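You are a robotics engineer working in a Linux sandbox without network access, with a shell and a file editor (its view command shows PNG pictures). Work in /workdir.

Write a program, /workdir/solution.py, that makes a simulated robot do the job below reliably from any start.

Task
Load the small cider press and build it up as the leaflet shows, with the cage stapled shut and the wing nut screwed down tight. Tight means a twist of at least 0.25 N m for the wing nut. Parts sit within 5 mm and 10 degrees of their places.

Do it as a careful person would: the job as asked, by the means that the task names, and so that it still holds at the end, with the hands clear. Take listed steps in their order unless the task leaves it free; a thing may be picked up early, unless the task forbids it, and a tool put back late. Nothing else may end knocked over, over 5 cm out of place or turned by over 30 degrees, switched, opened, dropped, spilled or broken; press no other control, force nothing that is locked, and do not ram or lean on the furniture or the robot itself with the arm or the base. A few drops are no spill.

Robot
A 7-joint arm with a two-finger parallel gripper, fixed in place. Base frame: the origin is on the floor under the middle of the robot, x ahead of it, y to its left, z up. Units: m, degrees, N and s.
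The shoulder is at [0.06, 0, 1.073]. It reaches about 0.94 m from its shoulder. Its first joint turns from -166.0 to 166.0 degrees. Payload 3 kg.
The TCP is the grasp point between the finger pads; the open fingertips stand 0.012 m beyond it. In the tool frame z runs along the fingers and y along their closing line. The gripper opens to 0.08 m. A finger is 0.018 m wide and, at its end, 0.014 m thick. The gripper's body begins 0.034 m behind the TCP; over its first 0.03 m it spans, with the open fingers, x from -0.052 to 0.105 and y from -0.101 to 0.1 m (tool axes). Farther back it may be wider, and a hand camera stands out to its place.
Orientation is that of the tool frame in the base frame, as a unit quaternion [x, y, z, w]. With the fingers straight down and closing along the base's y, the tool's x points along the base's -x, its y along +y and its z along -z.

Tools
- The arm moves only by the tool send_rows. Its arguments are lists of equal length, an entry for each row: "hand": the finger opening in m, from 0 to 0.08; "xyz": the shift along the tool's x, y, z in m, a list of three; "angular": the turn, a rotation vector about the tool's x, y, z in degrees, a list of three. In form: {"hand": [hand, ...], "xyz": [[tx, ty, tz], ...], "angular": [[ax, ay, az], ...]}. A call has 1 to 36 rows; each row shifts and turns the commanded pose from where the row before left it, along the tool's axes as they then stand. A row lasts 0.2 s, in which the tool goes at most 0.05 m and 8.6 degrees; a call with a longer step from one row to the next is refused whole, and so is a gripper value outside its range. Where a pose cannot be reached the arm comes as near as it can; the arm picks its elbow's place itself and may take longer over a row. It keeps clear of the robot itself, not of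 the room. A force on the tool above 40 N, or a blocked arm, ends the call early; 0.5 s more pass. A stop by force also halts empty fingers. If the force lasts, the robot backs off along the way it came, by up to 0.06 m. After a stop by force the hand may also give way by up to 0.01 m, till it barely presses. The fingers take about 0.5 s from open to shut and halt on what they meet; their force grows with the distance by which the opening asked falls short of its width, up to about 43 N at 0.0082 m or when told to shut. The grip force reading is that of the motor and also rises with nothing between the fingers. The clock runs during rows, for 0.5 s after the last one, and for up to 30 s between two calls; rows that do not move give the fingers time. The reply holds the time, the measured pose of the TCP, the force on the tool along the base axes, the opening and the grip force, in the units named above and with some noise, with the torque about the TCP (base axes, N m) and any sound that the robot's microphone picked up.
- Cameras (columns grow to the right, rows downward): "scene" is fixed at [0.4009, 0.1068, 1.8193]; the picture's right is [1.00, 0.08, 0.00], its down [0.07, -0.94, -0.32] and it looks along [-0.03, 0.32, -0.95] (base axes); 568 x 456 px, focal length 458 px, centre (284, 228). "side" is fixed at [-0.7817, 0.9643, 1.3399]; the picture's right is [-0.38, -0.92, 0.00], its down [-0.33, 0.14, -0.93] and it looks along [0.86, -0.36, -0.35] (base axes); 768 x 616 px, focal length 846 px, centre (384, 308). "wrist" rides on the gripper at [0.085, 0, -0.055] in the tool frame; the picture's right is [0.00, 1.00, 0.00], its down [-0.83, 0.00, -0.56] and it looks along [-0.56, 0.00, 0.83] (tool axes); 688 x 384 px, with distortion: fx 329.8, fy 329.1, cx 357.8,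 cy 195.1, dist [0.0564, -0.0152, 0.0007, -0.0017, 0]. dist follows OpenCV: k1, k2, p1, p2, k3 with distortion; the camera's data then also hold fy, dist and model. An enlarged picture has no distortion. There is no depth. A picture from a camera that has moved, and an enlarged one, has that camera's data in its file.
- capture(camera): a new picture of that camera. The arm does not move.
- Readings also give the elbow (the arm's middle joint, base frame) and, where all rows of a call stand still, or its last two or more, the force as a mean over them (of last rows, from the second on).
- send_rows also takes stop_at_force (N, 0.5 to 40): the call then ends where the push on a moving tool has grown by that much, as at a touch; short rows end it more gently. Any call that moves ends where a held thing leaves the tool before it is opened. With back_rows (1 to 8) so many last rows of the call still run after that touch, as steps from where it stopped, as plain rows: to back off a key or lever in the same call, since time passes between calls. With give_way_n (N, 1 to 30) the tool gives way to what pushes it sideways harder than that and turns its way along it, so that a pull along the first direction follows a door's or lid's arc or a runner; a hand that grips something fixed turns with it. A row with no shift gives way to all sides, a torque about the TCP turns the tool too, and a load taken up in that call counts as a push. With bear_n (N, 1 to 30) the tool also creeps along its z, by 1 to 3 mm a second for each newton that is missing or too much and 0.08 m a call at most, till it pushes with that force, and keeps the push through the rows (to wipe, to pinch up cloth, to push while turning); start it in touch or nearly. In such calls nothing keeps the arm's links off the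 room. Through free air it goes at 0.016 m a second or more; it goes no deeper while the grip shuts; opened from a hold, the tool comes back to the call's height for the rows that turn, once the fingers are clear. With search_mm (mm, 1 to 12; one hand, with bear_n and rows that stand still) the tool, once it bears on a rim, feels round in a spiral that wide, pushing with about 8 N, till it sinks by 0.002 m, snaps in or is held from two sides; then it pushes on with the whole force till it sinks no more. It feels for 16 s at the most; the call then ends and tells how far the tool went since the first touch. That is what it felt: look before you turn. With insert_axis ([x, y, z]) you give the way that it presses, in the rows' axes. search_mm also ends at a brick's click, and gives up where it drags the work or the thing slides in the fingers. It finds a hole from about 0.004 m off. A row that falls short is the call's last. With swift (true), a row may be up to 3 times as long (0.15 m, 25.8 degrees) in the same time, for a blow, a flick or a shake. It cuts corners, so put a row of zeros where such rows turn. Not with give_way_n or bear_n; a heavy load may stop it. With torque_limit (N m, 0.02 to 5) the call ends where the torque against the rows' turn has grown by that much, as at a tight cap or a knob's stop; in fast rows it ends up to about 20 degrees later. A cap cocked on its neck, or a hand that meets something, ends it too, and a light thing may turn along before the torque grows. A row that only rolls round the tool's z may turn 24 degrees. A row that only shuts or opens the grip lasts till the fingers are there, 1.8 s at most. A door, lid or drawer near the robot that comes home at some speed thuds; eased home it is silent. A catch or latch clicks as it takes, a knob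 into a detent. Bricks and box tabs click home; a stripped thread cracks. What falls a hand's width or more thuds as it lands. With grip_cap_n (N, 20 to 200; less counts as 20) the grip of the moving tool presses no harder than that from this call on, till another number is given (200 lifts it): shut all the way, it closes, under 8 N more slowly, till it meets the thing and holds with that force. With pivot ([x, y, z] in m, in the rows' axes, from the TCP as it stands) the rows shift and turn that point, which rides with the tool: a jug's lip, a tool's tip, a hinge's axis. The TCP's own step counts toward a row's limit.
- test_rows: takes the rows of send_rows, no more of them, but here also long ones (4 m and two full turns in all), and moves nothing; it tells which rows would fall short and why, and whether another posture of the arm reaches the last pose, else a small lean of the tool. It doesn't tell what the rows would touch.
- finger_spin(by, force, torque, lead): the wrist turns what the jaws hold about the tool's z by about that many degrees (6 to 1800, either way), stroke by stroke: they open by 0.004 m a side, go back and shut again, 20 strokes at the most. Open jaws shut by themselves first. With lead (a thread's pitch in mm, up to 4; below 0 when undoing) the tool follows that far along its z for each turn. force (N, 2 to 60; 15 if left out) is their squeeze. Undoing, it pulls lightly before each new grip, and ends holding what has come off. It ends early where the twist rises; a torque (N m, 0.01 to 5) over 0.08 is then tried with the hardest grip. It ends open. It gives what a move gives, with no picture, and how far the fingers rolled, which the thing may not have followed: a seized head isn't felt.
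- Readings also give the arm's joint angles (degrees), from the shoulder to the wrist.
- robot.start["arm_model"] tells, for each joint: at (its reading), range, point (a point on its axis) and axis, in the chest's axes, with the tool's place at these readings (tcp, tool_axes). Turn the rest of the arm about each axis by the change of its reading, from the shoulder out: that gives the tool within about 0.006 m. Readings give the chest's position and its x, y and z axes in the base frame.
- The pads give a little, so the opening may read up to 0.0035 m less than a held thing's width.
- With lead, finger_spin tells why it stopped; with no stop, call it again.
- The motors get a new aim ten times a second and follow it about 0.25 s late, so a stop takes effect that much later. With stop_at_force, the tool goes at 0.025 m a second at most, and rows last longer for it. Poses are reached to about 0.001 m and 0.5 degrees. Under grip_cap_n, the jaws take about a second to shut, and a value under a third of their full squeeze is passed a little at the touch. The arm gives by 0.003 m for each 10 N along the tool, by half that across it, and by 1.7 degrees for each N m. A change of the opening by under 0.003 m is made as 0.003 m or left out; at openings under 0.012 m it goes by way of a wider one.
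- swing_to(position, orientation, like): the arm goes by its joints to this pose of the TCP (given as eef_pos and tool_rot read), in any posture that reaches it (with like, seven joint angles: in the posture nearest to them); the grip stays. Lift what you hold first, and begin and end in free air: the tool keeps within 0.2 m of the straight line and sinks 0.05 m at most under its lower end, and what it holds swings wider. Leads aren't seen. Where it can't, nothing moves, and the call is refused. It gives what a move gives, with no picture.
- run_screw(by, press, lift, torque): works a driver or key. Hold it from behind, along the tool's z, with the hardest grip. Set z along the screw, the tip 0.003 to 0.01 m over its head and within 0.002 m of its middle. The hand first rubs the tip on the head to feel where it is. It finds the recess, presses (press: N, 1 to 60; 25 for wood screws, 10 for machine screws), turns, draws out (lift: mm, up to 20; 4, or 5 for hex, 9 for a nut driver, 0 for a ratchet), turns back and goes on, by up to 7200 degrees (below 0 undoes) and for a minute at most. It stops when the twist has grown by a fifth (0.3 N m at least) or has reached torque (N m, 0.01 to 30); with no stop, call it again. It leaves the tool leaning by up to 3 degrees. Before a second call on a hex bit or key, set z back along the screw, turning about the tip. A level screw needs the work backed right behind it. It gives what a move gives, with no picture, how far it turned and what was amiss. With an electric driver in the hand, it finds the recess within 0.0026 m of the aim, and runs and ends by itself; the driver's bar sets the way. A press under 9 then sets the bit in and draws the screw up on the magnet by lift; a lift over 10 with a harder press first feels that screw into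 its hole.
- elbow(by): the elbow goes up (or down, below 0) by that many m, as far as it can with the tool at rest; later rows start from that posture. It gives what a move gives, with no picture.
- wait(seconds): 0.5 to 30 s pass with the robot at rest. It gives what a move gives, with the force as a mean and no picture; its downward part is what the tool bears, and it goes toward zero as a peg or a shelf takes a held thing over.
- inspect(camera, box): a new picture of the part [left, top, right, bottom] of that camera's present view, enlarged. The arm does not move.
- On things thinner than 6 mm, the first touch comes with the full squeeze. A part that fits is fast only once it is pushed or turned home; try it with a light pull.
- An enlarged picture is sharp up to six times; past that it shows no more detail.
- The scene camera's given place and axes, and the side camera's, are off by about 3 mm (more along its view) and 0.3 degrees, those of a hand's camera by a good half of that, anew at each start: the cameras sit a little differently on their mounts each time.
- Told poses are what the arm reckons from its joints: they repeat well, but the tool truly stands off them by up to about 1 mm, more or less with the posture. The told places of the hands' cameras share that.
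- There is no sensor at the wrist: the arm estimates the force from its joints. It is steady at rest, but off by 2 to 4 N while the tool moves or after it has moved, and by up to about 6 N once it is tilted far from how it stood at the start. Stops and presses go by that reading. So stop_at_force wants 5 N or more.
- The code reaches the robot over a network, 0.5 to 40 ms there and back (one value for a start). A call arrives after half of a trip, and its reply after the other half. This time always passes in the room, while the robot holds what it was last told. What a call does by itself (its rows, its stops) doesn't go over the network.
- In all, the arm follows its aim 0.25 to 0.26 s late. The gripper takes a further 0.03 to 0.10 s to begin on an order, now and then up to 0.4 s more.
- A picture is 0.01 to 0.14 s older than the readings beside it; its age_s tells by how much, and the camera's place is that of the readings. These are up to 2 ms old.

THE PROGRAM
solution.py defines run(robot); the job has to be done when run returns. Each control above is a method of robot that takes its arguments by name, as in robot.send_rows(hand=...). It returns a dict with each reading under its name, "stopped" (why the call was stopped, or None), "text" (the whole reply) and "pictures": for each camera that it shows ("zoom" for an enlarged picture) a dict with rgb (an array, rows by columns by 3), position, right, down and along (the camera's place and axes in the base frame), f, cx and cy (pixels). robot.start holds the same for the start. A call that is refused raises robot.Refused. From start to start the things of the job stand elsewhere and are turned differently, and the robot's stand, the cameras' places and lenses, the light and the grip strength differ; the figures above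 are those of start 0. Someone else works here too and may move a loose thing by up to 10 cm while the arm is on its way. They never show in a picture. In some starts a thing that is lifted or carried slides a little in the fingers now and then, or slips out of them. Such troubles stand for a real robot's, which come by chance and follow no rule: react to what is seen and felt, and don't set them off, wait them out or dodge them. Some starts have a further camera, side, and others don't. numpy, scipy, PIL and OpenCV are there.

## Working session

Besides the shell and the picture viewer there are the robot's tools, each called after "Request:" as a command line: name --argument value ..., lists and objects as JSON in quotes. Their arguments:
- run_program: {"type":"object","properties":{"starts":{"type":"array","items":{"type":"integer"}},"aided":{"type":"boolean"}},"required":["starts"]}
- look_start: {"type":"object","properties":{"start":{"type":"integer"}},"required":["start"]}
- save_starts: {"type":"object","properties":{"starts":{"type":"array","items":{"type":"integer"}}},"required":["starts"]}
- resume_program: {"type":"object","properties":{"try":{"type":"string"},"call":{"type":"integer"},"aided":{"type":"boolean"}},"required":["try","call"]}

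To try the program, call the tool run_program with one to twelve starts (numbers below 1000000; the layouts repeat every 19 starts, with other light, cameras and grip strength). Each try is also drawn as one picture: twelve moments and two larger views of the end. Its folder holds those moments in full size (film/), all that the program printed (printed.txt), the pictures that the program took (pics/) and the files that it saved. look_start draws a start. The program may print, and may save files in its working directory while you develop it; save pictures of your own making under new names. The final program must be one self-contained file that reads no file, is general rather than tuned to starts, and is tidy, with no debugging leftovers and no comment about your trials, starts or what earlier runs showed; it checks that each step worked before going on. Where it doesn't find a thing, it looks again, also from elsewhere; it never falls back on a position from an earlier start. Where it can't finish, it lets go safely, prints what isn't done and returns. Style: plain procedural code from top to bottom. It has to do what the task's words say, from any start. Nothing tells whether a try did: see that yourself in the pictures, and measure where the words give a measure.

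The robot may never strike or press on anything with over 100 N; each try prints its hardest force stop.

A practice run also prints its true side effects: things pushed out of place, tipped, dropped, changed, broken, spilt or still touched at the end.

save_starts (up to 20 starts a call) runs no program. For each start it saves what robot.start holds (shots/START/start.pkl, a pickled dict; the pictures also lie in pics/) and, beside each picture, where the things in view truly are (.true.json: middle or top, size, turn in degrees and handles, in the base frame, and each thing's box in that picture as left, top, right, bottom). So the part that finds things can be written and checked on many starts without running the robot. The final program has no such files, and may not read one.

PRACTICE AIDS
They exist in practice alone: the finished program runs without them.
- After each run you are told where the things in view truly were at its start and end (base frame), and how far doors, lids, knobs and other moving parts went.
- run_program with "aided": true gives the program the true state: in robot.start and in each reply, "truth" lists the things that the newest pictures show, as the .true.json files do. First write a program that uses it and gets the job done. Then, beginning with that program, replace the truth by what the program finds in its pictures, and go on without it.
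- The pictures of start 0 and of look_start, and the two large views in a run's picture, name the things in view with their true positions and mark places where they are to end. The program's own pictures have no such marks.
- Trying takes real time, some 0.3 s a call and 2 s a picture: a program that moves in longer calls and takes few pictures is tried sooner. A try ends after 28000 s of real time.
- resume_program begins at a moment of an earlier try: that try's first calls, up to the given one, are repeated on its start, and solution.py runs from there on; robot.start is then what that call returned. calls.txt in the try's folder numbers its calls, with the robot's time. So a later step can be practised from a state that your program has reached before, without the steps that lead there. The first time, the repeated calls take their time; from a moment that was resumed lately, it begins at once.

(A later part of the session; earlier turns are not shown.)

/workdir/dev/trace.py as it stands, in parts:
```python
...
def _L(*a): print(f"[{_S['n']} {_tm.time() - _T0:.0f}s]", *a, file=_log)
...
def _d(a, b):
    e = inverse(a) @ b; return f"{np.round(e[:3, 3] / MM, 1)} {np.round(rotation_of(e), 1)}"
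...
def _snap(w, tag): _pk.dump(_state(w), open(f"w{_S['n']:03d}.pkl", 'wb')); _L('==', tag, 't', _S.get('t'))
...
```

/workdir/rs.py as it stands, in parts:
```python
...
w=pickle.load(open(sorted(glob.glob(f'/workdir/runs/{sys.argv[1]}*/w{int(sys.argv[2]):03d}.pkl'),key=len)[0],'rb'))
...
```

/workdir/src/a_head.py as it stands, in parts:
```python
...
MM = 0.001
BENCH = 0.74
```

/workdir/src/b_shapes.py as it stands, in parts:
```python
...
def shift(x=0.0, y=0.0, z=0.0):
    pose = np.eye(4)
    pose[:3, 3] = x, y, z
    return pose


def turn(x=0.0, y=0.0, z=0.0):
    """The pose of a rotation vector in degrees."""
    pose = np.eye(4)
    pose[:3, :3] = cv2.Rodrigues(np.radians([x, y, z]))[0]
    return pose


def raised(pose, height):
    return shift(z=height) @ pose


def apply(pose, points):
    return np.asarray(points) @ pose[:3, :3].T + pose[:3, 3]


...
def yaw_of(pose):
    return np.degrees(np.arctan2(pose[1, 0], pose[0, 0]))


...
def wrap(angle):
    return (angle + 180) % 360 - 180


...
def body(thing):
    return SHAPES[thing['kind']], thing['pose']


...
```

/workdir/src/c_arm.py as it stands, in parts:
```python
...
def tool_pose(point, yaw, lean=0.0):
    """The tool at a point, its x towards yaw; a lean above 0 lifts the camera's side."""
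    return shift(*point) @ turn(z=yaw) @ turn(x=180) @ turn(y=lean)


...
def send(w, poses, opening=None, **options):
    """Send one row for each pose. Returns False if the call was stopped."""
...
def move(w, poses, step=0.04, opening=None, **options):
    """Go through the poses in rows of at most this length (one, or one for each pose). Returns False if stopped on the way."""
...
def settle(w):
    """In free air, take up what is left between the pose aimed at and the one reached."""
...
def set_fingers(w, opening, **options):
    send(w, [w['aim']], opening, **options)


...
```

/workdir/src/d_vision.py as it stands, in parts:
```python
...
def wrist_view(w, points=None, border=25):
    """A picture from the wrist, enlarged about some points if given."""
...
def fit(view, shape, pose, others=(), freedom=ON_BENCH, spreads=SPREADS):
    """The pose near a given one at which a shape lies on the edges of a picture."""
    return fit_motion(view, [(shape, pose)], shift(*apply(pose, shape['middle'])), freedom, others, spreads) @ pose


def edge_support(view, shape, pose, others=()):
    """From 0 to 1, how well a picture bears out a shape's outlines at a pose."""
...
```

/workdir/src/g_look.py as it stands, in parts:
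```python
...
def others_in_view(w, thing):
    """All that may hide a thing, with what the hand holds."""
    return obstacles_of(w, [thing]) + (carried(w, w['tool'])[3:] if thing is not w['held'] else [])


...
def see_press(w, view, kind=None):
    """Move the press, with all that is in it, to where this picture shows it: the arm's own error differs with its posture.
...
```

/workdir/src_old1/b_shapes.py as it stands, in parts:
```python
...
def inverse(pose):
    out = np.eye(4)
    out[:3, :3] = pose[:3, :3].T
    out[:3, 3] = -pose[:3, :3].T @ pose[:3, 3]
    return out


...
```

```bash
cd /workdir && cat dev/trace.py dev/resume.py rs.py mk.sh lg.sh sh.py dev/load.py; ./lg.sh 015_start1 | tail -40
```

```text
# ---- development trace (not part of the final program)
import pickle as _pk, time as _tm, os as _os, traceback as _tb
_log = open('log.txt', 'w', buffering=1); _T0 = _tm.time(); _S = dict(n=0, v=0, w=None, depth=0)
np.set_printoptions(precision=2, suppress=True, linewidth=200)
def _L(*a): print(f"[{_S['n']} {_tm.time() - _T0:.0f}s]", *a, file=_log)
_print = print
def print(*a, **k):
    if 'file' in k: return _print(*a, **k)
    _L('PRINT', *a)
    if a[0] not in ORDER: _print(*a, **k)
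def _d(a, b):
    e = inverse(a) @ b; return f"{np.round(e[:3, 3] / MM, 1)} {np.round(rotation_of(e), 1)}"
class _Rob:
    def __init__(s, r): s.r = r; s.start = r.start; s.Refused = r.Refused
    def __getattr__(s, name):
        def f(**k):
            _S['n'] += 1; out = getattr(s.r, name)(**k)
            if name not in ('inspect', 'capture'):
                t = out['text']; extra = [l for l in t.split('\n') if l.split(':')[0] not in ('time_s', 'eef_pos', 'tool_rot', 'force', 'moment', 'grip_width', 'gripper_force', 'joint angles', 'elbow', 'chest position', 'chest axes', 'mean force', "joints allow a turn about the tool's z of")]
                extra = [l.split('; the commanded')[0][:150] for l in extra if not l.startswith('stops so far')]
                if extra: _L('  !', name, {a: b for a, b in k.items() if a not in ('hand', 'xyz', 'angular')}, extra)
                _S['t'] = out.get('time_s')
            return out
        return f
def _state(w): return {k: v for k, v in w.items() if k not in ('robot', 'grasps')}
def _wrap(name, before=None, after=None):
    g = globals()
    if name not in g: return
    f = g[name]
    def h(*a, **k):
        c = before(*a, **k) if before else None
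        r = f(*a, **k)
        if after: after(r, c, *a, **k)
        return r
    g[name] = h
def _keep(r, c, w, *a, **k):
    _S['v'] += 1; r['id'] = _S['v']
    d = {k: v for k, v in r.items() if k not in ('log', 'hand', 'rgb')}; d['width'] = w['width']
    d['things'] = [dict(t) for t in w['things']]; d['held'] = [i for i, t in enumerate(w['things']) if t is w['held']]
    d['png'] = cv2.imencode('.png', r['rgb'])[1]; _pk.dump(d, open(f"v{_S['v']:03d}.pkl", 'wb'))
_wrap('wrist_view', None, _keep); _wrap('scene_view', None, _keep)
_wrap('refit', lambda w, v, t, *a, **k: t['pose'], lambda r, c, w, v, t, *a, **k: _L('refit', 'v%d' % v['id'], t['kind'], round(r, 2), _d(c, t['pose'])))
_wrap('see_hold', lambda w, v: w['held']['in_hand'], lambda r, c, w, v: _L('hold', 'v%d' % v['id'], r, _d(np.eye(4), w['held']['in_hand'] @ inverse(c)), round(edge_support(v, SHAPES[w['held']['kind']], v['tool'] @ w['held']['in_hand']), 2), 'w', w['width']))
_wrap('see_press', lambda w, v, k=None: [(t, t['pose']) for t in w['things'] if t is w['press'] or (t['kind'] == k and t.get('placed'))], lambda r, c, w, v, k=None: _L('press', 'v%d' % v['id'], [_d(p, t['pose']) for t, p in c]))
_wrap('travel', None, lambda r, c, w, *a, **k: r or _pk.dump((_state(w), a), open(f"fail{_S['n']:03d}.pkl", 'wb')) or _L('travel failed', w['joints'], _d(a[0], w['tool'])))
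def _snap(w, tag): _pk.dump(_state(w), open(f"w{_S['n']:03d}.pkl", 'wb')); _L('==', tag, 't', _S.get('t'))
_wrap('pick_up', lambda w, p: _snap(w, f"pick {p['thing']['kind']} {middle_of(p['thing']).round(3).tolist()} at {(p['grasp']['pose'][:3, 3] / MM).round()} lean {p['grasp']['lean']} skew {p['skew']} cost {p['cost']:.1f} aside {p['aside'] / MM}"))
_wrap('send', None, lambda r, c, w, poses, opening=None, **k: _L('  . %d rows' % len(poses), 'err', ((w['tool'] - poses[-1])[:3, 3] / MM).round(1), round(apart(w['tool'], poses[-1])[1], 1), 'z %.1f' % ((w['tool'][2, 3] - BENCH) / MM), 'F', w['force'], 'M', w['moment'], 'w', w['width'], 'q', w['joints'].round().astype(int)))
_wrap('screw_down', lambda w, *a: _snap(w, 'screw'))
_wrap('put_on_bench', lambda w, spot: _L('== bench', spot[:2, 3]))
_wrap('measure_press', None, lambda r, c, w: _L('survey', [t['kind'][:2] for t in w['things']], 'mount', _d(np.eye(4), w['mount_error']['wrist'])))
_run = run
def run(robot):
    try: _run(_Rob(robot))
    except Exception: _L(_tb.format_exc()); raise
    _L('end', _S.get('t'))


# ---- development: go on from a saved state
def _resume(robot):
    import base64, zlib
    w = _pk.loads(zlib.decompress(base64.b64decode(_STATE))); w.update(robot=robot, grasps={})
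    for lens in w['lens'].values(): lens['rgb'] = np.zeros(lens['rgb'], np.uint8)
    try: RESUME_AT(w)
    except RuntimeError as trouble: print('Not done:', trouble)
RESUME_AT = build
_run = _resume
#!/usr/bin/env python3
# rs.py RUN CALL [extra files]: build solution.py that goes on from runs/RUN*/wCALL.pkl
import sys,glob,pickle,base64,zlib,os
w=pickle.load(open(sorted(glob.glob(f'/workdir/runs/{sys.argv[1]}*/w{int(sys.argv[2]):03d}.pkl'),key=len)[0],'rb'))
w['lens']={k:dict(v,rgb=getattr(v['rgb'],'shape',v['rgb'])) for k,v in w['lens'].items()}
open('/tmp/state.py','w').write('_STATE = %r\n_S["n"] = %d\n'%(base64.b64encode(zlib.compress(pickle.dumps(w))),int(sys.argv[2])))
os.system('/workdir/mk.sh /tmp/state.py dev/resume.py '+' '.join(sys.argv[3:]))
#!/bin/sh
# mk.sh [extra dev files]: solution.py = src + trace + extras ; mk.sh final: src only
cd /workdir
if [ "$1" = final ]; then cat src/*.py > solution.py; else cat src/*.py dev/trace.py "$@" > solution.py; fi
python3 -m py_compile solution.py && wc -l solution.py
#!/bin/sh
# lg.sh RUNDIR... : short log
for d in "$@"; do echo "# $d"; grep -v "  \. \| press v\|refit v[0-9]* [a-z]* 0\.[789]\|hold v[0-9]* True.* 0\.[789][0-9]* w\|the force on the tool changed by\|! elbow" /workdir/runs/$d/log.txt | sed 's/ aside \[0. 0. 0.\]//; s/ skew (0, 0)//; s/PRINT //; s/^\[\([0-9]*\) [0-9]*s\]/\1/; s/ t [0-9.]*$//' | cut -c1-${W:-150}; done
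#!/usr/bin/env python3
# sh.py RUN id id ... : overlay of believed poses on saved views -> a.png  (env RAW=1: no overlay, COLS, K)
import sys,os
exec(open('/workdir/dev/load.py').read())
show(sys.argv[1],[int(a) for a in sys.argv[2:]],int(os.environ.get('COLS',3)),not os.environ.get('RAW'),float(os.environ.get('K',1)));print('ok')
import glob,sys,pickle,json
for _f in sorted(glob.glob('/workdir/src/*.py')): exec(compile(open(_f).read(),_f,'exec'))
NAMES={'pulp bundle':('bundle',31),'cage half':('cage',34.4),'cage staple':('staple',0),'half-moon board':('board',31),'press block':('block',0),'pressure plate':('plate',0),'wing nut':('nut',0),'staple block':('holder',0)}
def from_truth(t):
    k,o=NAMES[t['name']]
    return dict(kind=k,pose=shift(t['centre'][0],t['centre'][1],t['foot_top_z'][0]+(0.021 if k=='staple' else 0))@turn(z=t['yaw'])@shift(y=-o*MM))
def truth(s):
    T={}
    for c in ['scene','wrist','side']:
        for t in json.load(open(f'/workdir/shots/{s}/pics/000_{c}.true.json'))['things']:T[(t['name'],tuple(t['centre']))]=t
    L=[from_truth(t) for t in T.values() if t['name']!='staple block']
    st=[t for t in L if t['kind']=='staple'];h=between(st[0]['pose'],st[1]['pose'],.5);h[2,3]=.74
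    return L+[dict(kind='holder',pose=h)]
def start(s): return pickle.load(open(f'/workdir/shots/{s}/start.pkl','rb'))
def views(s):
    f=sorted(glob.glob(f'/workdir/runs/*_start{s}/views.pkl'))[-1];d=pickle.load(open(f,'rb'))
    for v in d['V'].values(): v['log']=cv2.GaussianBlur(np.log(v['rgb'].astype(np.float32)+15),(0,0),0.7)
    return d
def save(name,ims,cols=3,scale=1):
    from PIL import Image
    ims=[cv2.resize(i,None,fx=scale,fy=scale,interpolation=cv2.INTER_AREA) if scale!=1 else i for i in ims]
    H=max(i.shape[0] for i in ims);W=max(i.shape[1] for i in ims);R=-(-len(ims)//cols);o=np.zeros((R*H,cols*W,3),np.uint8)
    for k,i in enumerate(ims):o[k//cols*H:k//cols*H+i.shape[0],k%cols*W:k%cols*W+i.shape[1]]=i
    Image.fromarray(o).save('/workdir/'+name)
def draw(view,bodies,im=None,col=(0,255,0),k=1,r=0):
    im=cv2.resize(view['rgb'],None,fx=k,fy=k,interpolation=cv2.INTER_CUBIC) if im is None else im
    for sh,p in bodies:
        px=seen_edges(view,sh,p,most=2000)[1]*k
        for x,y in px.astype(int): im[y:y+1+(k>1),x:x+1+(k>1)]=col
    return im
def world(s):
    FX=pickle.load(open('/workdir/dev/fixed.pkl','rb'))[s];st=start(s)
    P=dict(kind='press',pose=pickle.load(open('/workdir/dev/press.pkl','rb'))[s])
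    w=dict(chain=arm_chain(st),held=None,grasps={},press=P,things=[P,dict(kind='leaflet',pose=FX['leaflet'])]+truth(s),opening=.08)
    w['bench']=cv2.convexHull(np.vstack([apply(t['pose'],SHAPES[t['kind']]['corners'])[:,:2] for t in w['things']]).astype(np.float32))
    read_arm(w,st);w['aim']=w['tool'];return w
def vload(run,i):
    d=pickle.load(open(sorted(glob.glob(f'/workdir/runs/{run}*/v{i:03d}.pkl'),key=len)[0],'rb'));d['rgb']=cv2.imdecode(d['png'],1)
    d['log']=cv2.GaussianBlur(np.log(d['rgb'].astype(np.float32)+15),(0,0),0.7);d['hand']=fingers(d['tool'],d['width']) if 'tool' in d else []
    return d
def vbodies(v): return [(SHAPES[t['kind']],v['tool']@t['in_hand'] if i in v['held'] else t['pose']) for i,t in enumerate(v['things'])]
def vdraw(v,k=1):
    im=cv2.resize(v['rgb'],None,fx=k,fy=k,interpolation=cv2.INTER_CUBIC);B=vbodies(v)
    for i,(sh,p) in enumerate(B):
        for x,y in (seen_edges(v,sh,p,B[:i]+B[i+1:]+v['hand'],most=900)[1]*k).astype(int): im[y,x]=(0,255,0)
    return im
def show(run,ids,cols=3,over=True,k=1): save('a.png',[vdraw(vload(run,i),k) if over else vload(run,i)['rgb'] for i in ids],cols)
# 015_start1
16 survey ['pr', 'le', 'pl', 'bu', 'ho', 'bo', 'bo', 'ca', 'ca', 'bl', 'bl', 'nu', 'bu', 'st', 'st'] mount [ 0.9  0.6 -0.5] [-0.1 -0.1 -0. ]
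16 == pick bundle [0.62, 0.015, 0.771] at [19. 30. 56.] lean 17 cost 1.7
32 bundle down 0.4
36 bundle True [-0.   0.4  0. ] 0.4
36 == pick bundle [0.226, 0.404, 0.771] at [-19.  30.  56.] lean 17 cost 1.8
52 bundle down 0.4
56 bundle True [-0.4  2.7 -0. ] -0.4
56 == pick cage [0.638, 0.358, 0.786] at [ 0. 61. 86.] lean 52 cost 0.8
73 cage down 0.2
77 cage True [ 0.2 -0.1  0. ] -0.1
77 == pick cage [0.421, 0.577, 0.786] at [-52.  33.  86.] lean -45 cost 3.2
94 cage down -0.3
98 cage True [-0.   0.7  0. ] 0.2
98 == pick staple [0.274, 0.716, 0.767] at [ 0.  0. 16.] lean 0 cost 0.0
115 staple down 1.6
119 staple True [-0.1 -1.   0. ] 0.8
119 == pick staple [0.242, 0.669, 0.768] at [ 0.  0. 16.] lean 9 cost 0.3
128   ! send_rows {} ['stopped in row 7: the held thing left the tool']
129 Not done: lost
129 end 224.8
```

```bash
cd /workdir && tail -22 runs/015_start1/log.txt | cut -c1-260; ls runs/015_start1 | grep -v "^v[0-9]" ; ls runs/015_start1/film; cat runs/015_start1/printed.txt | tail; tail -12 runs/015_start1/calls.txt | cut -c1-250
```

```text
[115 207s]   . 11 rows err [0.2 0.1 4.6] 0.3 z 146.0 F [-0.2 -0.6  2.1] M [0.05 0.1  0.29] w 0.028 q [ 42  18  -1 125   4  37 -98]
[115 207s] PRINT staple down 1.6
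[116 208s]   . 1 rows err [0. 0. 0.] 0.0 z 146.0 F [-0.23 -0.45  1.85] M [0.08 0.1  0.28] w 0.032 q [ 42  18  -1 125   4  37 -98]
[117 209s]   . 5 rows err [-0.3  0.1 -0.2] 0.0 z 170.8 F [ 0.7 -0.8 -1.7] M [-0.03  0.13  0.07] w 0.032 q [ 42  15  -1 125   4  41 -97]
[118 210s]   . 3 rows err [-0.5  0.1  0.5] 0.0 z 216.5 F [ 0.  -0.8 -0.4] M [-0.01  0.06  0.06] w 0.032 q [ 42  10  -1 124   3  46 -97]
[119 210s] press v29 ['[-0.3  0.2 -0. ] [-0.  0.  0.]']
[119 210s] refit v29 staple 0.87 [-0.2 -0.6  0. ] [ 0.  -0.   0.8]
[119 210s] PRINT staple True [-0.1 -1.   0. ] 0.8
[119 211s] == pick staple [0.242, 0.669, 0.768] at [ 0.  0. 16.] lean 9 skew (0, 0) cost 0.3 aside [0. 0. 0.] t 208.0
[120 214s]   . 23 rows err [2.  1.1 0.9] 0.8 z 112.9 F [-0.1 -1.   0.7] M [-0.14  0.08  0.  ] w 0.032 q [78 40 -5 94 18 44 96]
[121 215s]   . 1 rows err [1.6 1.  0.7] 0.7 z 112.7 F [-0.43  0.88  0.05] M [-0.22  0.09 -0.03] w 0.042 q [78 40 -5 94 18 44 96]
[122 216s] refit v30 staple 0.82 [ 0.8 -0.5  0. ] [-0.  -0.  -0.3]
[123 217s]   . 10 rows err [0.8 1.6 1.2] 0.4 z 71.2 F [ 0.4 -0.3  0. ] M [0.02 0.13 0.14] w 0.042 q [77 44 -4 93 18 41 95]
[124 217s] refit v31 staple 0.85 [-0.4 -0.1 -0. ] [-0. -0. -0.]
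[125 218s]   . 6 rows err [1.2 2.3 1.5] 0.4 z 43.5 F [-1.1 -0.8  1. ] M [0.01 0.04 0.2 ] w 0.042 q [77 48 -4 92 19 39 95]
[126 219s]   . 2 rows err [-0.2  0.  -0.1] 0.2 z 41.9 F [0.3 0.4 0.6] M [-0.14  0.31  0.18] w 0.042 q [77 48 -4 93 18 38 95]
[127 220s]   . 1 rows err [-0.3 -0.1 -0.2] 0.5 z 41.8 F [0.21 0.88 1.42] M [-0.1  0.2  0.2] w 0.028 q [77 47 -4 93 18 38 95]
[128 222s]   ! send_rows {} ['stopped in row 7: the held thing left the tool']
[128 222s]   . 7 rows err [-0.2 -0.3 -0. ] 0.5 z 75.0 F [-0.2 -1.  -0.5] M [ 0.08  0.08 -0.1 ] w 0.0 q [78 44 -4 94 18 40 96]
[129 223s]   . 1 rows err [-0.1  0.   0.1] 0.0 z 75.1 F [-0.12 -1.   -0.54] M [ 0.1   0.1  -0.11] w 0.03 q [78 44 -4 94 18 40 96]
[129 223s] PRINT Not done: lost
[129 223s] end 224.8
calls.txt
film
film.png
log.txt
pics
printed.txt
solution.py
w016.pkl
w036.pkl
w056.pkl
w077.pkl
w098.pkl
w119.pkl
00_0s.png
01_38s.png
02_53s.png
03_65s.png
04_79s.png
05_96s.png
06_122s.png
07_139s.png
08_160s.png
09_179s.png
10_200s.png
11_225s.png
Not done: lost
118 208.0 s send_rows
119 208.0 s inspect
120 213.9 s send_rows
121 214.8 s send_rows
122 214.8 s inspect
123 217.5 s send_rows
124 217.5 s inspect
125 219.4 s send_rows
126 220.3 s send_rows
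127 221.7 s send_rows
128 223.9 s send_rows
129 224.8 s send_rows
```

```bash
cd /workdir && ./lg.sh 015_start13 | tail -50; ls runs/015_start13 | grep "^w"
```

```text
54 bundle down 0.1
58 bundle True [-0.3  2.5  0. ] -0.5
58 == pick cage [0.476, 0.582, 0.786] at [ 0. 61. 86.] lean 52 cost 1.1
73 cage down 0.1
77 cage True [-0.3  0.3  0. ] -0.2
77 == pick cage [0.59, 0.438, 0.786] at [-52.  33.  86.] lean -45 cost 3.5
92 cage down -0.1
96 cage True [1.  0.6 0. ] 0.2
96 == pick staple [0.236, 0.718, 0.768] at [ 0.  0. 16.] lean 0 cost 0.0
113 staple down 2.0
117 staple True [-1.   0.3  0. ] -0.9
117 == pick staple [0.21, 0.669, 0.768] at [ 0.  0. 16.] lean 9 cost 0.2
134 staple down 1.3
138 staple True [-0.5 -0.9  0. ] -0.9
138 == pick board [0.266, 0.565, 0.758] at [19. 25. 32.] lean 17 cost 2.1
154 board down -0.4
158 board True [-1.2  0.2  0. ] 0.2
158 == pick board [0.394, 0.283, 0.758] at [19. 25. 32.] lean 17 cost 2.9
174 board down 0.0
178 board True [0.2 1.  0. ] -0.0
178 == pick block [0.612, 0.206, 0.75] at [  0. -38.  20.] lean 0 cost 0.8
194 block down -1.3
198 block True [-0.5  1.8  0. ] 1.5
198 == pick block [0.04, 0.608, 0.75] at [  0. -38.  20.] lean 0 cost 0.9
205 == pick block [0.038, 0.604, 0.75] at [  0. -38.  20.] lean 0 cost 0.9
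222 block down -0.4
226 block True [-0.5  0.7  0. ] 1.1
226 == pick plate [0.625, 0.035, 0.751] at [ 0.  0. 22.] lean 0 cost 0.1
241 plate down -0.0
245 plate True [ 0.3 -0.3  0. ] 2.2
245 == pick nut [0.444, 0.132, 0.755] at [ 0.  0. 14.] lean 0 cost 2.4
261 nut down -3.3
261 == screw
261 Traceback (most recent call last):
  File "solution.py", line 1651, in run
    try: _run(_Rob(robot))
         ~~~~^^^^^^^^^^^^^
  File "solution.py", line 1593, in run
    build(w)
    ~~~~~^^^
  File "solution.py", line 1576, in build
    next_step(w, kind)
    ~~~~~~~~~^^^^^^^^^
  File "solution.py", line 1557, in next_step
    pick = plan_direct(w, things, places, TIPS if kind == 'staple' else TIPS[:1])
  File "solution.py", line 1142, in plan_direct
    kind, best = things[0]['kind'], None
                 ~~~~~~^^^
IndexError: list index out of range

w017.pkl
w038.pkl
w058.pkl
w077.pkl
w096.pkl
w117.pkl
w138.pkl
w158.pkl
w178.pkl
w198.pkl
w205.pkl
w226.pkl
w245.pkl
w261.pkl
```

View /workdir/runs/015_start1/film.png

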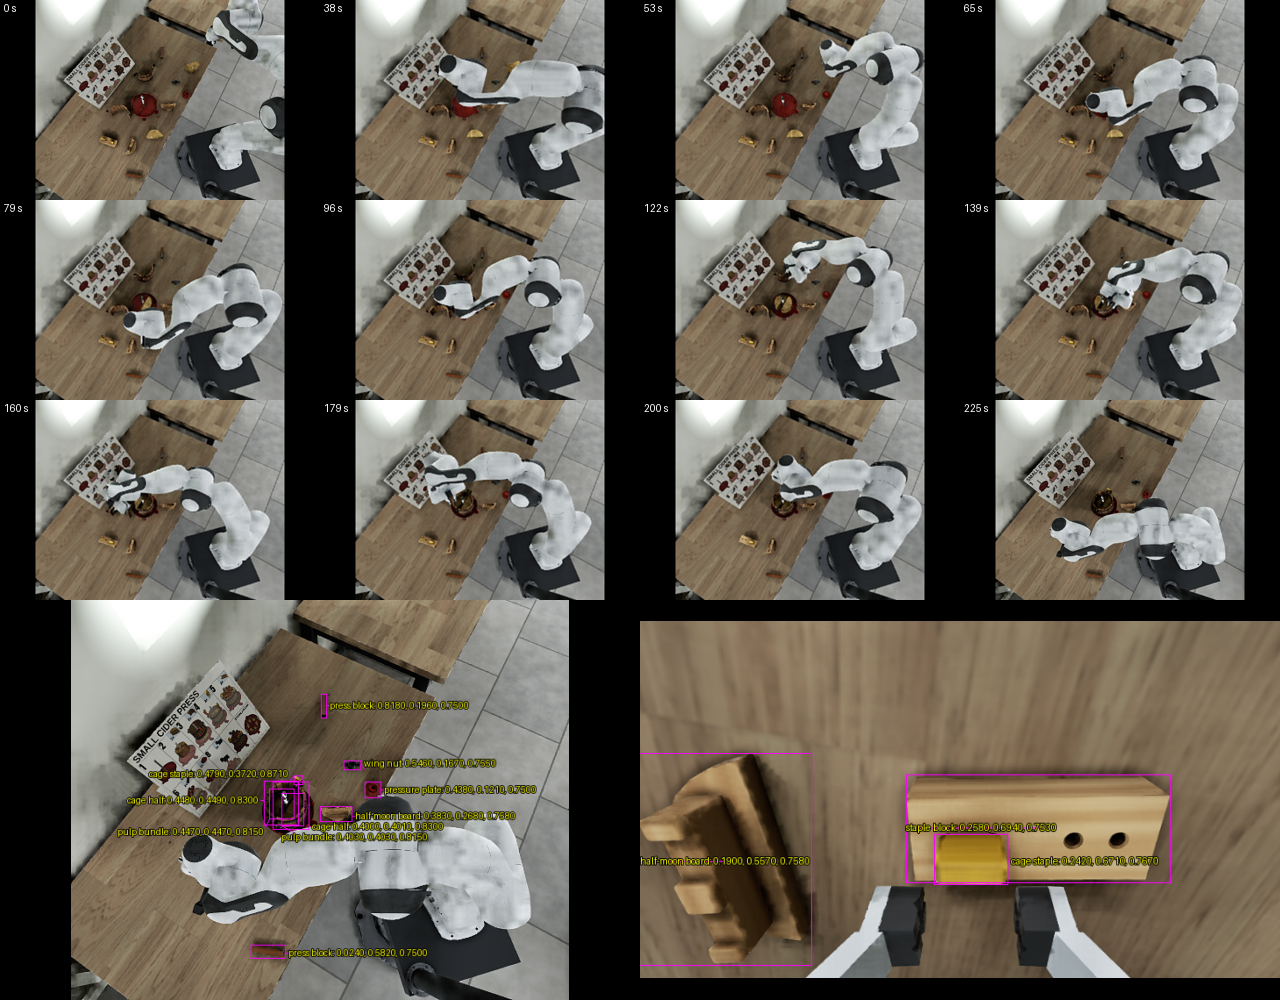

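```bash
cd /workdir && tail -32 runs/015_start13/log.txt | head -16 | cut -c1-220; cat > dev/x_screw.py <<'EOF'

def _exp(w):
    _L('start', w['joints'], w['tool'][2,3]-BENCH, _d(np.eye(4), w['held']['in_hand']))
    def roll(angle, step=20, **k):
        n = int(np.ceil(abs(angle)/step))
        ok = send(w, [w['aim'] @ turn(z=angle*(i+1)/n) for i in range(n)], **k)
        return ok
    for i in range(4):
        roll(60, 15, bear_n=4, torque_limit=0.3)
        _L(w['said'])
        w['aim'] = w['aim'].copy(); w['aim'][2,3] = w['tool'][2,3]
    wrist_view(w)
RESUME_AT = _exp
EOF
./rs.py 015_start13 261 dev/x_screw.py
```

```text
[250 419s] refit v63 nut 0.82 [-0.2 -0.3 -0. ] [0.  0.  0.7]
[251 420s]   . 6 rows err [ 0.1 -0.8  1.2] 0.3 z 15.2 F [-0.8 -0.5  0.9] M [0.04 0.05 0.08] w 0.04 q [ 15  22   2 152  -7   7  81]
[252 421s]   . 2 rows err [-0.9  0.3 -0.1] 0.3 z 13.9 F [0.  0.2 1.5] M [-0.01  0.12  0.07] w 0.04 q [ 16  22   2 152  -7   6  81]
[253 422s]   . 2 rows err [ 0.  -0.2 -0.2] 0.4 z 13.8 F [-1.3  1.1  0.1] M [-0.09 -0.02  0.06] w 0.04 q [ 15  22   2 152  -7   5  81]
[254 423s]   . 1 rows err [ 0.  -0.3 -0.1] 0.6 z 13.9 F [-0.96  0.47  0.3 ] M [-0.06  0.05 -0.01] w 0.026 q [ 16  22   2 152  -7   5  81]
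[255 425s]   . 7 rows err [-0.1 -0.9  0. ] 0.6 z 47.0 F [-1.3  0.6 -2.7] M [-0.23  0.1  -0.11] w 0.026 q [ 14  16   4 154  -5  10  80]
[256 426s] hold v64 True [-0.1 -0.3 -0.1] [-0.2 -0.9 -0.4] 0.84 w 0.026
[257 434s]   . 26 rows err [-0.  -0.6 -0.6] 0.4 z 224.2 F [-0.2 -0.2 -0.5] M [-0.02  0.02  0.02] w 0.026 q [ 13  14  43 121 -14  49 -70]
[258 435s] hold v65 True [0. 0. 0.] [ 0.2  0.8 -0.6] 0.88 w 0.026
[258 435s] press v65 ['[-0.2 -0.   0. ] [ 0. -0. -0.]']
[259 437s]   . 3 rows err [ 0.5 -0.8  0.1] 0.4 z 219.0 F [-1.4 -1.  -0.7] M [0.02 0.07 0.01] w 0.026 q [ 13  15  43 122 -13  48 -70]
[260 438s]   . 2 rows err [-0.2 -0.2 -0.3] 0.4 z 218.6 F [-0.9 -1.  -1.8] M [ 0.04  0.17 -0.04] w 0.026 q [ 13  15  43 121 -14  49 -70]
[261 440s]   . 5 rows err [-0.  -0.5 -0.3] 0.4 z 207.6 F [ 0.1  0.8 -0.1] M [-0.18  0.15  0.06] w 0.026 q [ 13  16  42 122 -15  48 -69]
[261 440s] PRINT nut down -3.3
[261 440s] == screw t 431.3
[261 440s] Traceback (most recent call last):
1679 solution.py
```

Request:
resume_program --try "015_start13" --call 261

```text
start 13: the program ran to its end; ended at 436 s after 5 calls; force stops 1, the hardest at 44 N; side effects: tp nut is still touched; picture: runs/016_start13/film.png
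truly, at the start (base frame, m): pulp bundle middle [0.187, 0.453, 0.771], turned -153.0 degrees; cage half middle [0.475, 0.581, 0.786], turned 167.0 degrees; cage staple middle [0.209, 0.668, 0.767], turned -28.0 degrees; half-moon board middle [0.265, 0.564, 0.758], turned 82.0 degrees; press block middle [0.039, 0.604, 0.75], turned -94.0 degrees; pulp bundle middle [0.237, 0.384, 0.771], turned 43.0 degrees; cage half middle [0.591, 0.437, 0.786], turned -156.0 degrees; cage staple middle [0.235, 0.718, 0.767], turned -28.0 degrees; half-moon board middle [0.394, 0.282, 0.758], turned 105.0 degrees; press block middle [0.613, 0.206, 0.75], turned -65.0 degrees; pressure plate middle [0.625, 0.034, 0.75], turned 119.0 degrees; wing nut middle [0.444, 0.131, 0.755], turned 124.0 degrees
truly, at the end (base frame, m): pulp bundle middle [0.367, 0.438, 0.815], turned 134.0 degrees; cage half middle [0.365, 0.435, 0.83], turned 135.0 degrees; cage staple middle [0.337, 0.513, 0.871], turned -46.0 degrees; half-moon board middle [0.368, 0.437, 0.864], turned 135.0 degrees; press block middle [0.376, 0.473, 0.888], turned -44.0 degrees; pulp bundle middle [0.411, 0.482, 0.815], turned -45.0 degrees; cage half middle [0.414, 0.484, 0.83], turned -45.0 degrees; cage staple middle [0.443, 0.406, 0.871], turned -47.0 degrees; half-moon board middle [0.412, 0.483, 0.864], turned -45.0 degrees; press block middle [0.402, 0.446, 0.888], turned -44.0 degrees; pressure plate middle [0.389, 0.46, 0.908], turned 131.0 degrees; wing nut middle [0.389, 0.46, 0.943], turned 123.0 degrees; staple block middle [0.222, 0.693, 0.753], turned -28.0 degrees; leaflet middle [0.662, 0.669, 0.873], turned -45.0 degrees
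```

```bash
cd /workdir && cut -c1-400 runs/016_start13/log.txt | grep -v "^chest\|^elbow\|^tool_rot"; python3 sh.py 016_start13 1
```

```text
[261 325s] start [ 13.4  16.3  42.3 121.8 -14.8  47.7 -69.2] 0.2076 [ 0.2 -0.2 13.9] [-179.6    2.1   -0. ]
[262 326s]   . 4 rows err [ 0.2 -0.2 -2.7] 0.1 z 205.2 F [-0.6 -0.1 -0.8] M [-0.1   0.   -0.02] w 0.026 q [ 22  15  34 122 -11  46 -11]
[262 326s] time_s: 432.6
eef_pos: [0.3892, 0.4599, 0.9452]
force: [-0.6, -0.1, -0.8]
moment: [-0.1, 0.0, -0.02]
grip_width: 0.026
gripper_force: 40.3
joint angles: [21.6, 14.7, 33.6, 122.1, -11.1, 46.5, -11.4]
joints allow a turn about the tool's z of: [130.0, -220.0]
[263 327s]   . 4 rows err [ 0.3 -0.3 -2.8] 0.2 z 202.4 F [-0.8 -0.1  3. ] M [-0.02  0.15  0.02] w 0.026 q [ 29  14  26 122  -8  46  47]
[263 327s] time_s: 433.9
eef_pos: [0.3893, 0.4598, 0.9424]
force: [-0.8, -0.1, 3.0]
moment: [-0.02, 0.15, 0.02]
grip_width: 0.026
gripper_force: 39.9
joint angles: [29.2, 13.9, 25.8, 122.4, -8.3, 45.6, 46.6]
joints allow a turn about the tool's z of: [70.0, -280.0]
[264 329s]   . 4 rows err [ 0.2 -0.7 -0.3] 0.3 z 202.1 F [-0.9 -2.1  3.7] M [ 0.26  0.27 -0.04] w 0.026 q [ 36  13  19 123  -6  45 105]
[264 329s] time_s: 435.3
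eef_pos: [0.3892, 0.4594, 0.9421]
force: [-0.9, -2.1, 3.7]
moment: [0.26, 0.27, -0.04]
grip_width: 0.026
gripper_force: 40.0
joint angles: [36.1, 13.1, 18.6, 122.6, -5.7, 45.3, 105.0]
joints allow a turn about the tool's z of: [10.0, -340.0]
[265 330s]   ! send_rows {'bear_n': 4, 'torque_limit': 0.3} ['stopped in row 3: the force on the tool passed its limit at 44 N (the readings are from after the stop)']
[265 330s]   . 4 rows err [-1.7  3.4 -7.3] 35.0 z 194.8 F [ 0.5  1.4 -1.5] M [-0.09 -0.14  0.05] w 0.0253 q [ 56  14  -3 122   7  45 120]
[265 330s] time_s: 436.4
eef_pos: [0.3873, 0.4635, 0.9348]
force: [0.5, 1.4, -1.5]
moment: [-0.09, -0.14, 0.05]
grip_width: 0.0253
gripper_force: 39.9
joint angles: [56.5, 13.6, -2.7, 122.3, 7.1, 44.7, 120.4]
joints allow a turn about the tool's z of: [0.0, -360.0]
stops so far: 1, the hardest at 44 N
stopped in row 3: the force on the tool passed its limit at 44 N (the readings are from after the stop); the commanded pose is now the measured one
[266 331s] end 436.4
ok
```

```bash
cd /workdir && cat > dev/x_screw.py <<'EOF'

def _exp(w):
    def roll(angle, step=20, **k):
        n = int(np.ceil(abs(angle)/step))
        ok = send(w, [w['aim'] @ turn(z=angle*(i+1)/n) for i in range(n)], **k)
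        return ok
    move(w, [raised(w['aim'], -0.012)], 0.002, stop_at_force=6)
    send(w, [w['aim']]*3)
    wrist_view(w)
    set_fingers(w, 0.068)
    wrist_view(w)
    for i in range(14):
        if i: set_fingers(w, 0.068)
        roll(-180 if i else -180*(w['joints'][6] > 0), 22) if (i or w['joints'][6] > 0) else None
        if i in (1,5,9): wrist_view(w)
        set_fingers(w, 0)
        n = 3 if i < 2 else 1
        for k in range(n):
            ok = roll((180 if i else 160)/n, 15, bear_n=4, torque_limit=0.3)
            w['aim'] = w['aim'].copy(); w['aim'][2,3] = w['tool'][2,3]
            if not ok: break
        if not ok: break
    send(w, [w['aim']]*3)
    wrist_view(w)
RESUME_AT = _exp
EOF
./rs.py 015_start13 261 dev/x_screw.py
```

```text
1691 solution.py
```

Request:
resume_program --try "015_start13" --call 261

```text
start 13: the program ran to its end; ended at 494 s after 39 calls; force stops 0; side effects: tp plate is still touched; tp nut is still touched; picture: runs/017_start13/film.png
truly, at the start (base frame, m): pulp bundle middle [0.187, 0.453, 0.771], turned -153.0 degrees; cage half middle [0.475, 0.581, 0.786], turned 167.0 degrees; cage staple middle [0.209, 0.668, 0.767], turned -28.0 degrees; half-moon board middle [0.265, 0.564, 0.758], turned 82.0 degrees; press block middle [0.039, 0.604, 0.75], turned -94.0 degrees; pulp bundle middle [0.237, 0.384, 0.771], turned 43.0 degrees; cage half middle [0.591, 0.437, 0.786], turned -156.0 degrees; cage staple middle [0.235, 0.718, 0.767], turned -28.0 degrees; half-moon board middle [0.394, 0.282, 0.758], turned 105.0 degrees; press block middle [0.613, 0.206, 0.75], turned -65.0 degrees; pressure plate middle [0.625, 0.034, 0.75], turned 119.0 degrees; wing nut middle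 [0.444, 0.131, 0.755], turned 124.0 degrees
truly, at the end (base frame, m): pulp bundle middle [0.367, 0.438, 0.815], turned 134.0 degrees; cage half middle [0.365, 0.435, 0.83], turned 135.0 degrees; cage staple middle [0.337, 0.513, 0.871], turned -46.0 degrees; half-moon board middle [0.368, 0.437, 0.864], turned 135.0 degrees; press block middle [0.376, 0.473, 0.888], turned -44.0 degrees; pulp bundle middle [0.411, 0.482, 0.815], turned -45.0 degrees; cage half middle [0.414, 0.484, 0.83], turned -45.0 degrees; cage staple middle [0.443, 0.406, 0.871], turned -47.0 degrees; half-moon board middle [0.412, 0.483, 0.864], turned -45.0 degrees; press block middle [0.402, 0.446, 0.888], turned -44.0 degrees; pressure plate middle [0.389, 0.46, 0.908], turned 131.0 degrees; wing nut middle [0.389, 0.46, 0.938], turned -143.0 degrees; staple block middle [0.222, 0.693, 0.753], turned -28.0 degrees; leaflet middle [0.662, 0.669, 0.873], turned -45.0 degrees
```

```bash
cd /workdir && cut -c1-200 runs/017_start13/log.txt; python3 sh.py 017_start13 1 2 3 4 5 6
```

```text
[262 2s]   ! send_rows {'stop_at_force': 6} ['stopped in row 4: the force on the tool changed by as much as was asked']
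[262 2s]   . 6 rows err [-0.1 -0.5  7. ] 0.3 z 202.9 F [ 0.4  2.7 -6. ] M [-0.21  0.07  0.11] w 0.026 q [ 14  17  42 122 -15  47 -69]
[263 3s]   . 3 rows err [0.5 0.  1.8] 0.2 z 204.7 F [-0.38 -0.03 -2.97] M [-0.03 -0.04 -0.01] w 0.026 q [ 14  17  42 122 -15  47 -69]
[265 5s]   . 1 rows err [0.5 0.  1.7] 0.2 z 204.6 F [-0.45 -0.13 -0.95] M [ 0.01 -0.04 -0.02] w 0.0678 q [ 14  17  42 122 -15  47 -69]
[267 6s]   . 1 rows err [0.5 0.  1.6] 0.2 z 204.5 F [-0.5  -0.12 -0.65] M [ 0.   -0.03 -0.03] w 0.0256 q [ 14  17  42 122 -15  47 -69]
[268 8s]   . 4 rows err [ 0.  -0.1  1.4] 0.3 z 204.3 F [-1.7 -0.7  2.7] M [-0.14  0.01 -0.09] w 0.0256 q [ 21  15  34 122 -11  46 -18]
[269 11s]   . 4 rows err [-0.4 -0.1 -0.2] 0.3 z 204.1 F [-0.8 -1.3  3.1] M [ 0.1   0.07 -0.05] w 0.0256 q [ 28  14  27 122  -9  46  34]
[270 14s]   . 4 rows err [-0.4  0.1 -0.3] 0.3 z 203.8 F [-1.7  0.2  4.6] M [ 0.05 -0.03  0.  ] w 0.0256 q [ 34  13  21 122  -7  46  85]
[271 16s]   . 1 rows err [-0.4  0.1  0. ] 0.5 z 203.8 F [-0.58  0.55  0.75] M [-0.11  0.08 -0.04] w 0.0681 q [ 34  13  21 123  -6  46  86]
[272 17s]   . 9 rows err [ 0.4  0.5 -1.5] 0.4 z 202.3 F [ 0.  -0.3 -0.1] M [0.   0.16 0.08] w 0.0681 q [ 13  17  43 122 -17  47 -88]
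[274 20s]   . 1 rows err [ 0.1  0.  -1.8] 0.2 z 202.0 F [-0.25 -0.96 -0.32] M [-0.1   0.33  0.01] w 0.026 q [ 12  17  43 122 -16  47 -88]
[275 22s]   . 4 rows err [-0.3 -0.4 -1.8] 0.4 z 202.0 F [-0.9 -3.7  6.2] M [0.31 0.46 0.07] w 0.026 q [ 21  15  34 122 -11  46 -32]
[276 25s]   . 4 rows err [-0.5 -0.2 -0.2] 0.8 z 201.8 F [-4.3 -2.8  3.6] M [ 0.34  0.01 -0.05] w 0.026 q [ 28  14  27 123  -8  45  27]
[277 27s]   . 4 rows err [-0.5  0.1 -0.3] 0.8 z 201.5 F [-3.5  1.3  1.5] M [0.16 0.03 0.  ] w 0.026 q [ 35  13  19 123  -6  45  85]
[278 28s]   . 1 rows err [-0.4  0.1  0. ] 1.0 z 201.5 F [-0.46 -0.41  0.88] M [0.04 0.14 0.01] w 0.0684 q [ 35  13  19 123  -6  45  85]
[279 30s]   . 9 rows err [ 0.1  0.3 -1.7] 0.4 z 199.8 F [-0.2 -1.6  0.4] M [ 0.19  0.02 -0.11] w 0.0684 q [ 14  17  42 122 -16  46 -89]
[280 32s]   . 1 rows err [-0.4  0.  -1.4] 0.1 z 200.1 F [-0.04 -1.88 -0.37] M [ 0.1   0.15 -0.11] w 0.026 q [ 14  17  42 122 -16  46 -89]
[281 39s]   . 12 rows err [-0.2  0.1 -2.3] 0.5 z 199.2 F [-2.1 -4.4  4.1] M [ 0.03 -0.01  0.1 ] w 0.026 q [ 37  13  18 123  -6  45  85]
[282 40s]   . 1 rows err [-0.2  0.2 -1.8] 0.4 z 197.4 F [-1.02 -0.77  0.8 ] M [-0.02  0.03  0.03] w 0.0677 q [ 37  14  18 122  -6  45  85]
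[283 41s]   . 9 rows err [ 0.3  0.7 -1.4] 0.2 z 197.8 F [-1.3  0.9  0.7] M [-0.15 -0.11 -0.07] w 0.0677 q [ 15  17  40 122 -16  46 -89]
[284 42s]   . 1 rows err [ 0.2 -0.1 -1.5] 0.1 z 197.7 F [-1.94 -0.29 -0.05] M [-0.2  -0.02  0.04] w 0.026 q [ 15  17  40 122 -16  46 -89]
[285 46s]   . 12 rows err [-0.4  0.3 -2.3] 0.7 z 196.9 F [-4.6 -0.9  4.1] M [ 0.25 -0.19 -0.1 ] w 0.026 q [ 38  14  17 123  -5  44  84]
[286 48s]   . 1 rows err [-0.5  0.3  0. ] 0.7 z 196.9 F [-1.16 -0.1   0.27] M [ 0.01 -0.14 -0.15] w 0.0678 q [ 38  13  17 123  -5  44  84]
[287 50s]   . 9 rows err [-0.3  0.6 -1.4] 0.2 z 195.5 F [ 0.   0.6 -0.1] M [-0.11  0.13  0.05] w 0.0678 q [ 16  17  40 122 -16  46 -88]
[288 51s]   . 1 rows err [-0.6  0.2 -1.5] 0.2 z 195.4 F [-1.13 -0.37 -0.16] M [-0.08  0.11  0.08] w 0.026 q [ 16  17  40 122 -16  46 -89]
[289 55s]   . 12 rows err [ 0.2  0.3 -2.4] 0.6 z 194.5 F [-1.6 -4.3  6.5] M [ 0.24  0.08 -0.04] w 0.026 q [ 38  14  16 123  -5  44  84]
[290 56s]   . 1 rows err [ 0.1  0.  -1.2] 0.3 z 193.3 F [-0.07  0.4   2.35] M [-0.09  0.16 -0.01] w 0.0675 q [ 38  14  16 123  -6  44  85]
[291 58s]   . 9 rows err [-0.3  0.5 -0.8] 0.4 z 193.7 F [ 0.  -0.4  0.3] M [-0.05  0.17 -0.03] w 0.0675 q [ 16  17  39 122 -16  45 -89]
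[293 60s]   . 1 rows err [-0.1  0.1 -1. ] 0.2 z 193.5 F [ 0.61 -1.48  0.31] M [-0.05  0.33 -0.08] w 0.026 q [ 16  17  39 122 -16  45 -89]
[294 65s]   . 12 rows err [-0.1 -0.1 -2. ] 0.5 z 192.5 F [-2.7 -3.4  7.3] M [ 0.45 -0.07 -0.12] w 0.026 q [ 39  14  16 123  -5  44  84]
[295 67s]   . 1 rows err [-0.1 -0.1  0. ] 0.7 z 192.5 F [-0.17  0.95  0.87] M [-0.16  0.02 -0.11] w 0.0684 q [ 39  14  16 123  -5  44  84]
[296 69s]   . 9 rows err [-0.3  0.4 -0.9] 0.6 z 191.6 F [-0.9  0.2  0. ] M [-0.02  0.13 -0.1 ] w 0.0684 q [ 17  18  39 122 -16  46 -89]
[297 70s]   . 1 rows err [-0.3  0.1 -0.6] 0.1 z 191.9 F [-1.76 -0.95  1.91] M [-0.08  0.05 -0.18] w 0.026 q [ 17  17  39 122 -15  45 -89]
[298 77s]   ! send_rows {'bear_n': 4, 'torque_limit': 0.3} ['stopped in row 9: the torque grew by the amount asked']
[298 77s]   . 12 rows err [-0.4  0.  -1.1] 63.1 z 191.4 F [ 0.4 -0.4  0.1] M [-0.14  0.16 -0.09] w 0.026 q [ 32  15  23 123  -8  44  23]
[299 81s]   . 3 rows err [0. 0. 0.] 0.0 z 191.4 F [ 0.24 -0.52  0.03] M [-0.16  0.18 -0.09] w 0.026 q [ 32  15  23 123  -8  44  23]
[300 81s] end 493.5Traceback (most recent call last):
  File "/workdir/sh.py", line 5, in <module>
    show(sys.argv[1],[int(a) for a in sys.argv[2:]],int(os.environ.get('COLS',3)),not os.environ.get('RAW'),float(os.environ.get('K',1)));print('ok')
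    ~~~~^^^^^^^^^^^^^^^^^^^^^^^^^^^^^^^^^^^^^^^^^^^^^^^^^^^^^^^^^^^^^^^^^^^^^^^^^^^^^^^^^^^^^^^^^^^^^^^^^^^^^^^^^^^^^^^^^^^^^^^^^^^^^^^^^
  File "<string>", line 47, in show
  File "<string>", line 38, in vload
IndexError: list index out of range
```

```bash
cd /workdir && ls runs/017_start13/*.pkl; python3 sh.py 017_start13 1 2 3 4 5
```

```text
runs/017_start13/v001.pkl
runs/017_start13/v002.pkl
runs/017_start13/v003.pkl
runs/017_start13/v004.pkl
runs/017_start13/v005.pkl
ok
```

View /workdir/a.png

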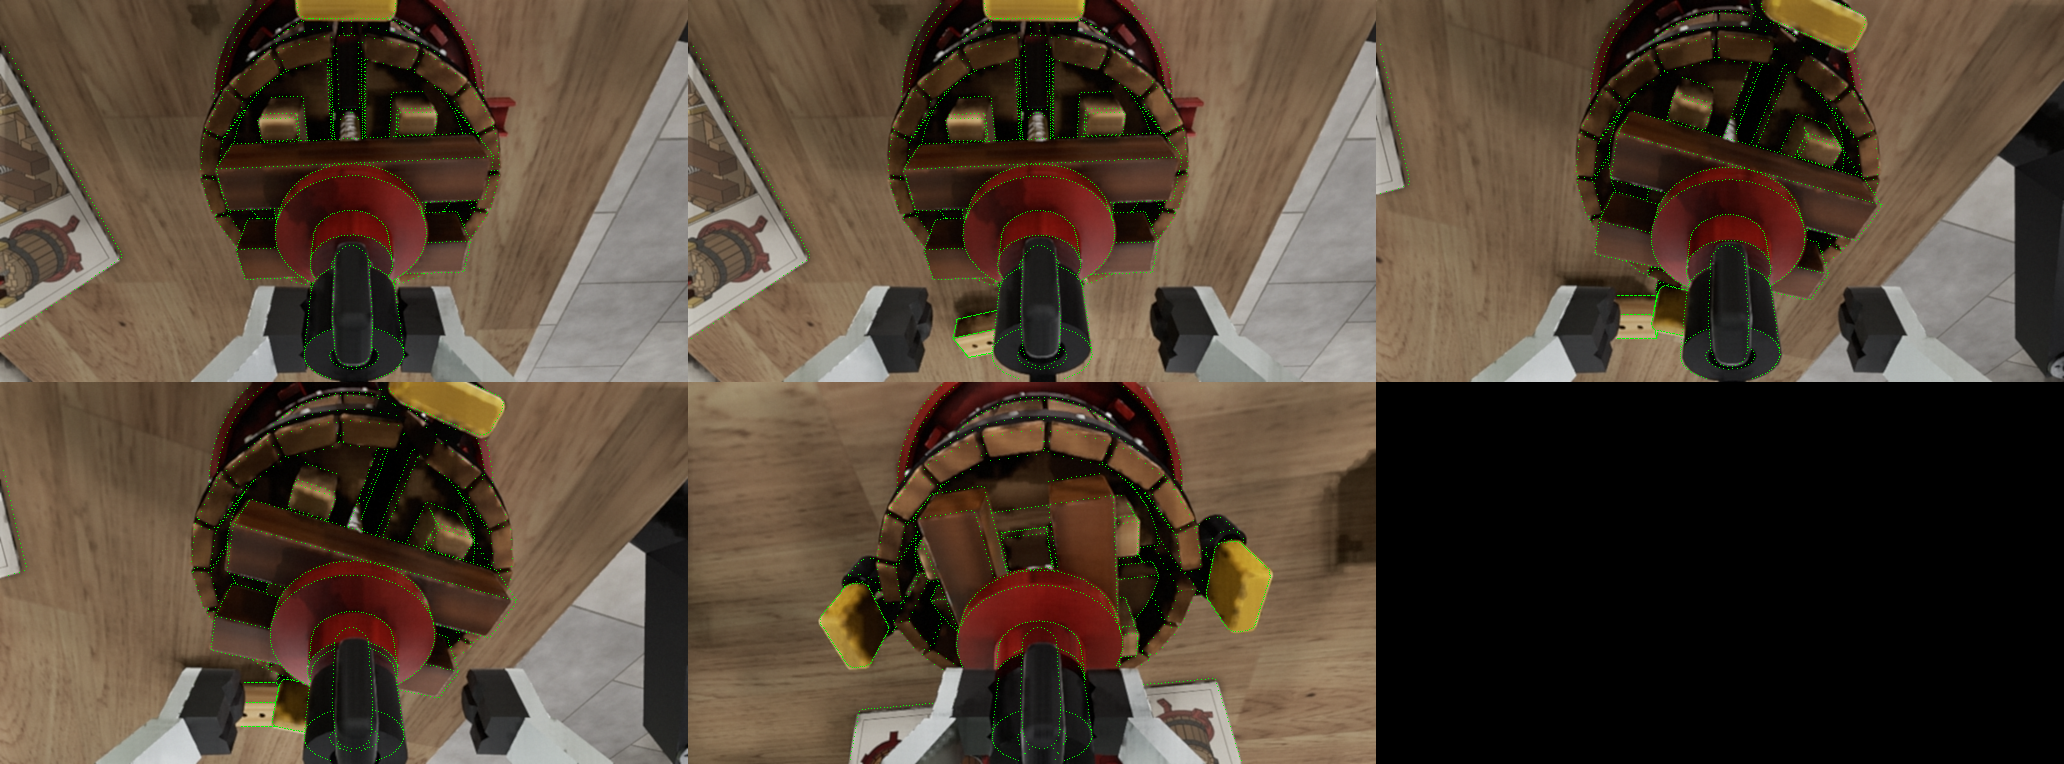

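```bash
cd /workdir && cat > dev/x_screw.py <<'EOF'

PITCH = 2 * MM
def roll(w, angle, step, lead=0.0, **options):
    count = int(np.ceil(abs(angle) / step))
    return send(w, [w['aim'] @ turn(z=a) @ shift(z=lead * a / 360) for a in np.arange(1, count + 1) * angle / count], **options)

def _exp(w):
    nut = w['held']
    move(w, [raised(w['aim'], -0.012)], 0.002, stop_at_force=6)
    nut['pose'], w['held'] = w['tool'] @ nut['in_hand'], None
    seat = w['press']['pose'] @ shift(z=0.179)
    for i in range(20):
        set_fingers(w, 0.068)
        view = wrist_view(w); see_press(w, view)
        c = w['press']['pose'][:3, 3]
        nut['pose'] = shift(c[0], c[1], nut['pose'][2, 3]) @ turn(z=yaw_of(nut['pose']))
        last = nut['pose']
        nut['pose'] = fit(view, *body(nut), others_in_view(w, nut), (0.3, 0.3, 5, 0.01, 0.01, 15))
        _L('nut', view['id'], ((nut['pose'][2, 3] - BENCH) / MM).round(2), _d(last, nut['pose']), edge_support(view, *body(nut), others_in_view(w, nut)))
        gap = nut['pose'][2, 3] - seat[2, 3]
        tool = tool_pose(apply(nut['pose'], [0, 0, 0.016]), yaw_of(nut['pose']))
        back = (yaw_of(w['aim']) - yaw_of(tool)) % 180
        back -= 180 * np.ceil((w['joints'][6] + back + 45) / 180)
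        tool = tool @ turn(z=180 * (abs(wrap(yaw_of(w['aim']) - back - yaw_of(tool))) > 90))
        w['aim'] = shift(*tool[:3, 3] - w['aim'][:3, 3]) @ w['aim'] if 0 else w['aim']
        send(w, [tool @ turn(z=-a) for a in np.linspace(back, 0, int(abs(back) / 22) + 2)])
        settle(w)
        set_fingers(w, 0)
        in_hand = inverse(w['tool']) @ nut['pose']
        if gap < 0.0015: _snap(w, 'near'); 
        ok = roll(w, 45 - w['joints'][6], 15 if gap > 0.002 else 6, PITCH, torque_limit=0.3)
        nut['pose'] = w['tool'] @ in_hand
        if not ok: break
    _snap(w, 'seat')
    for i in range(14):
        send(w, [w['aim'] @ turn(z=3)] * 3)
        _L('yaw', yaw_of(w['tool']).round(1))
    wrist_view(w)
RESUME_AT = _exp
EOF
./rs.py 015_start13 261 dev/x_screw.py
```

```text
1705 solution.py
```

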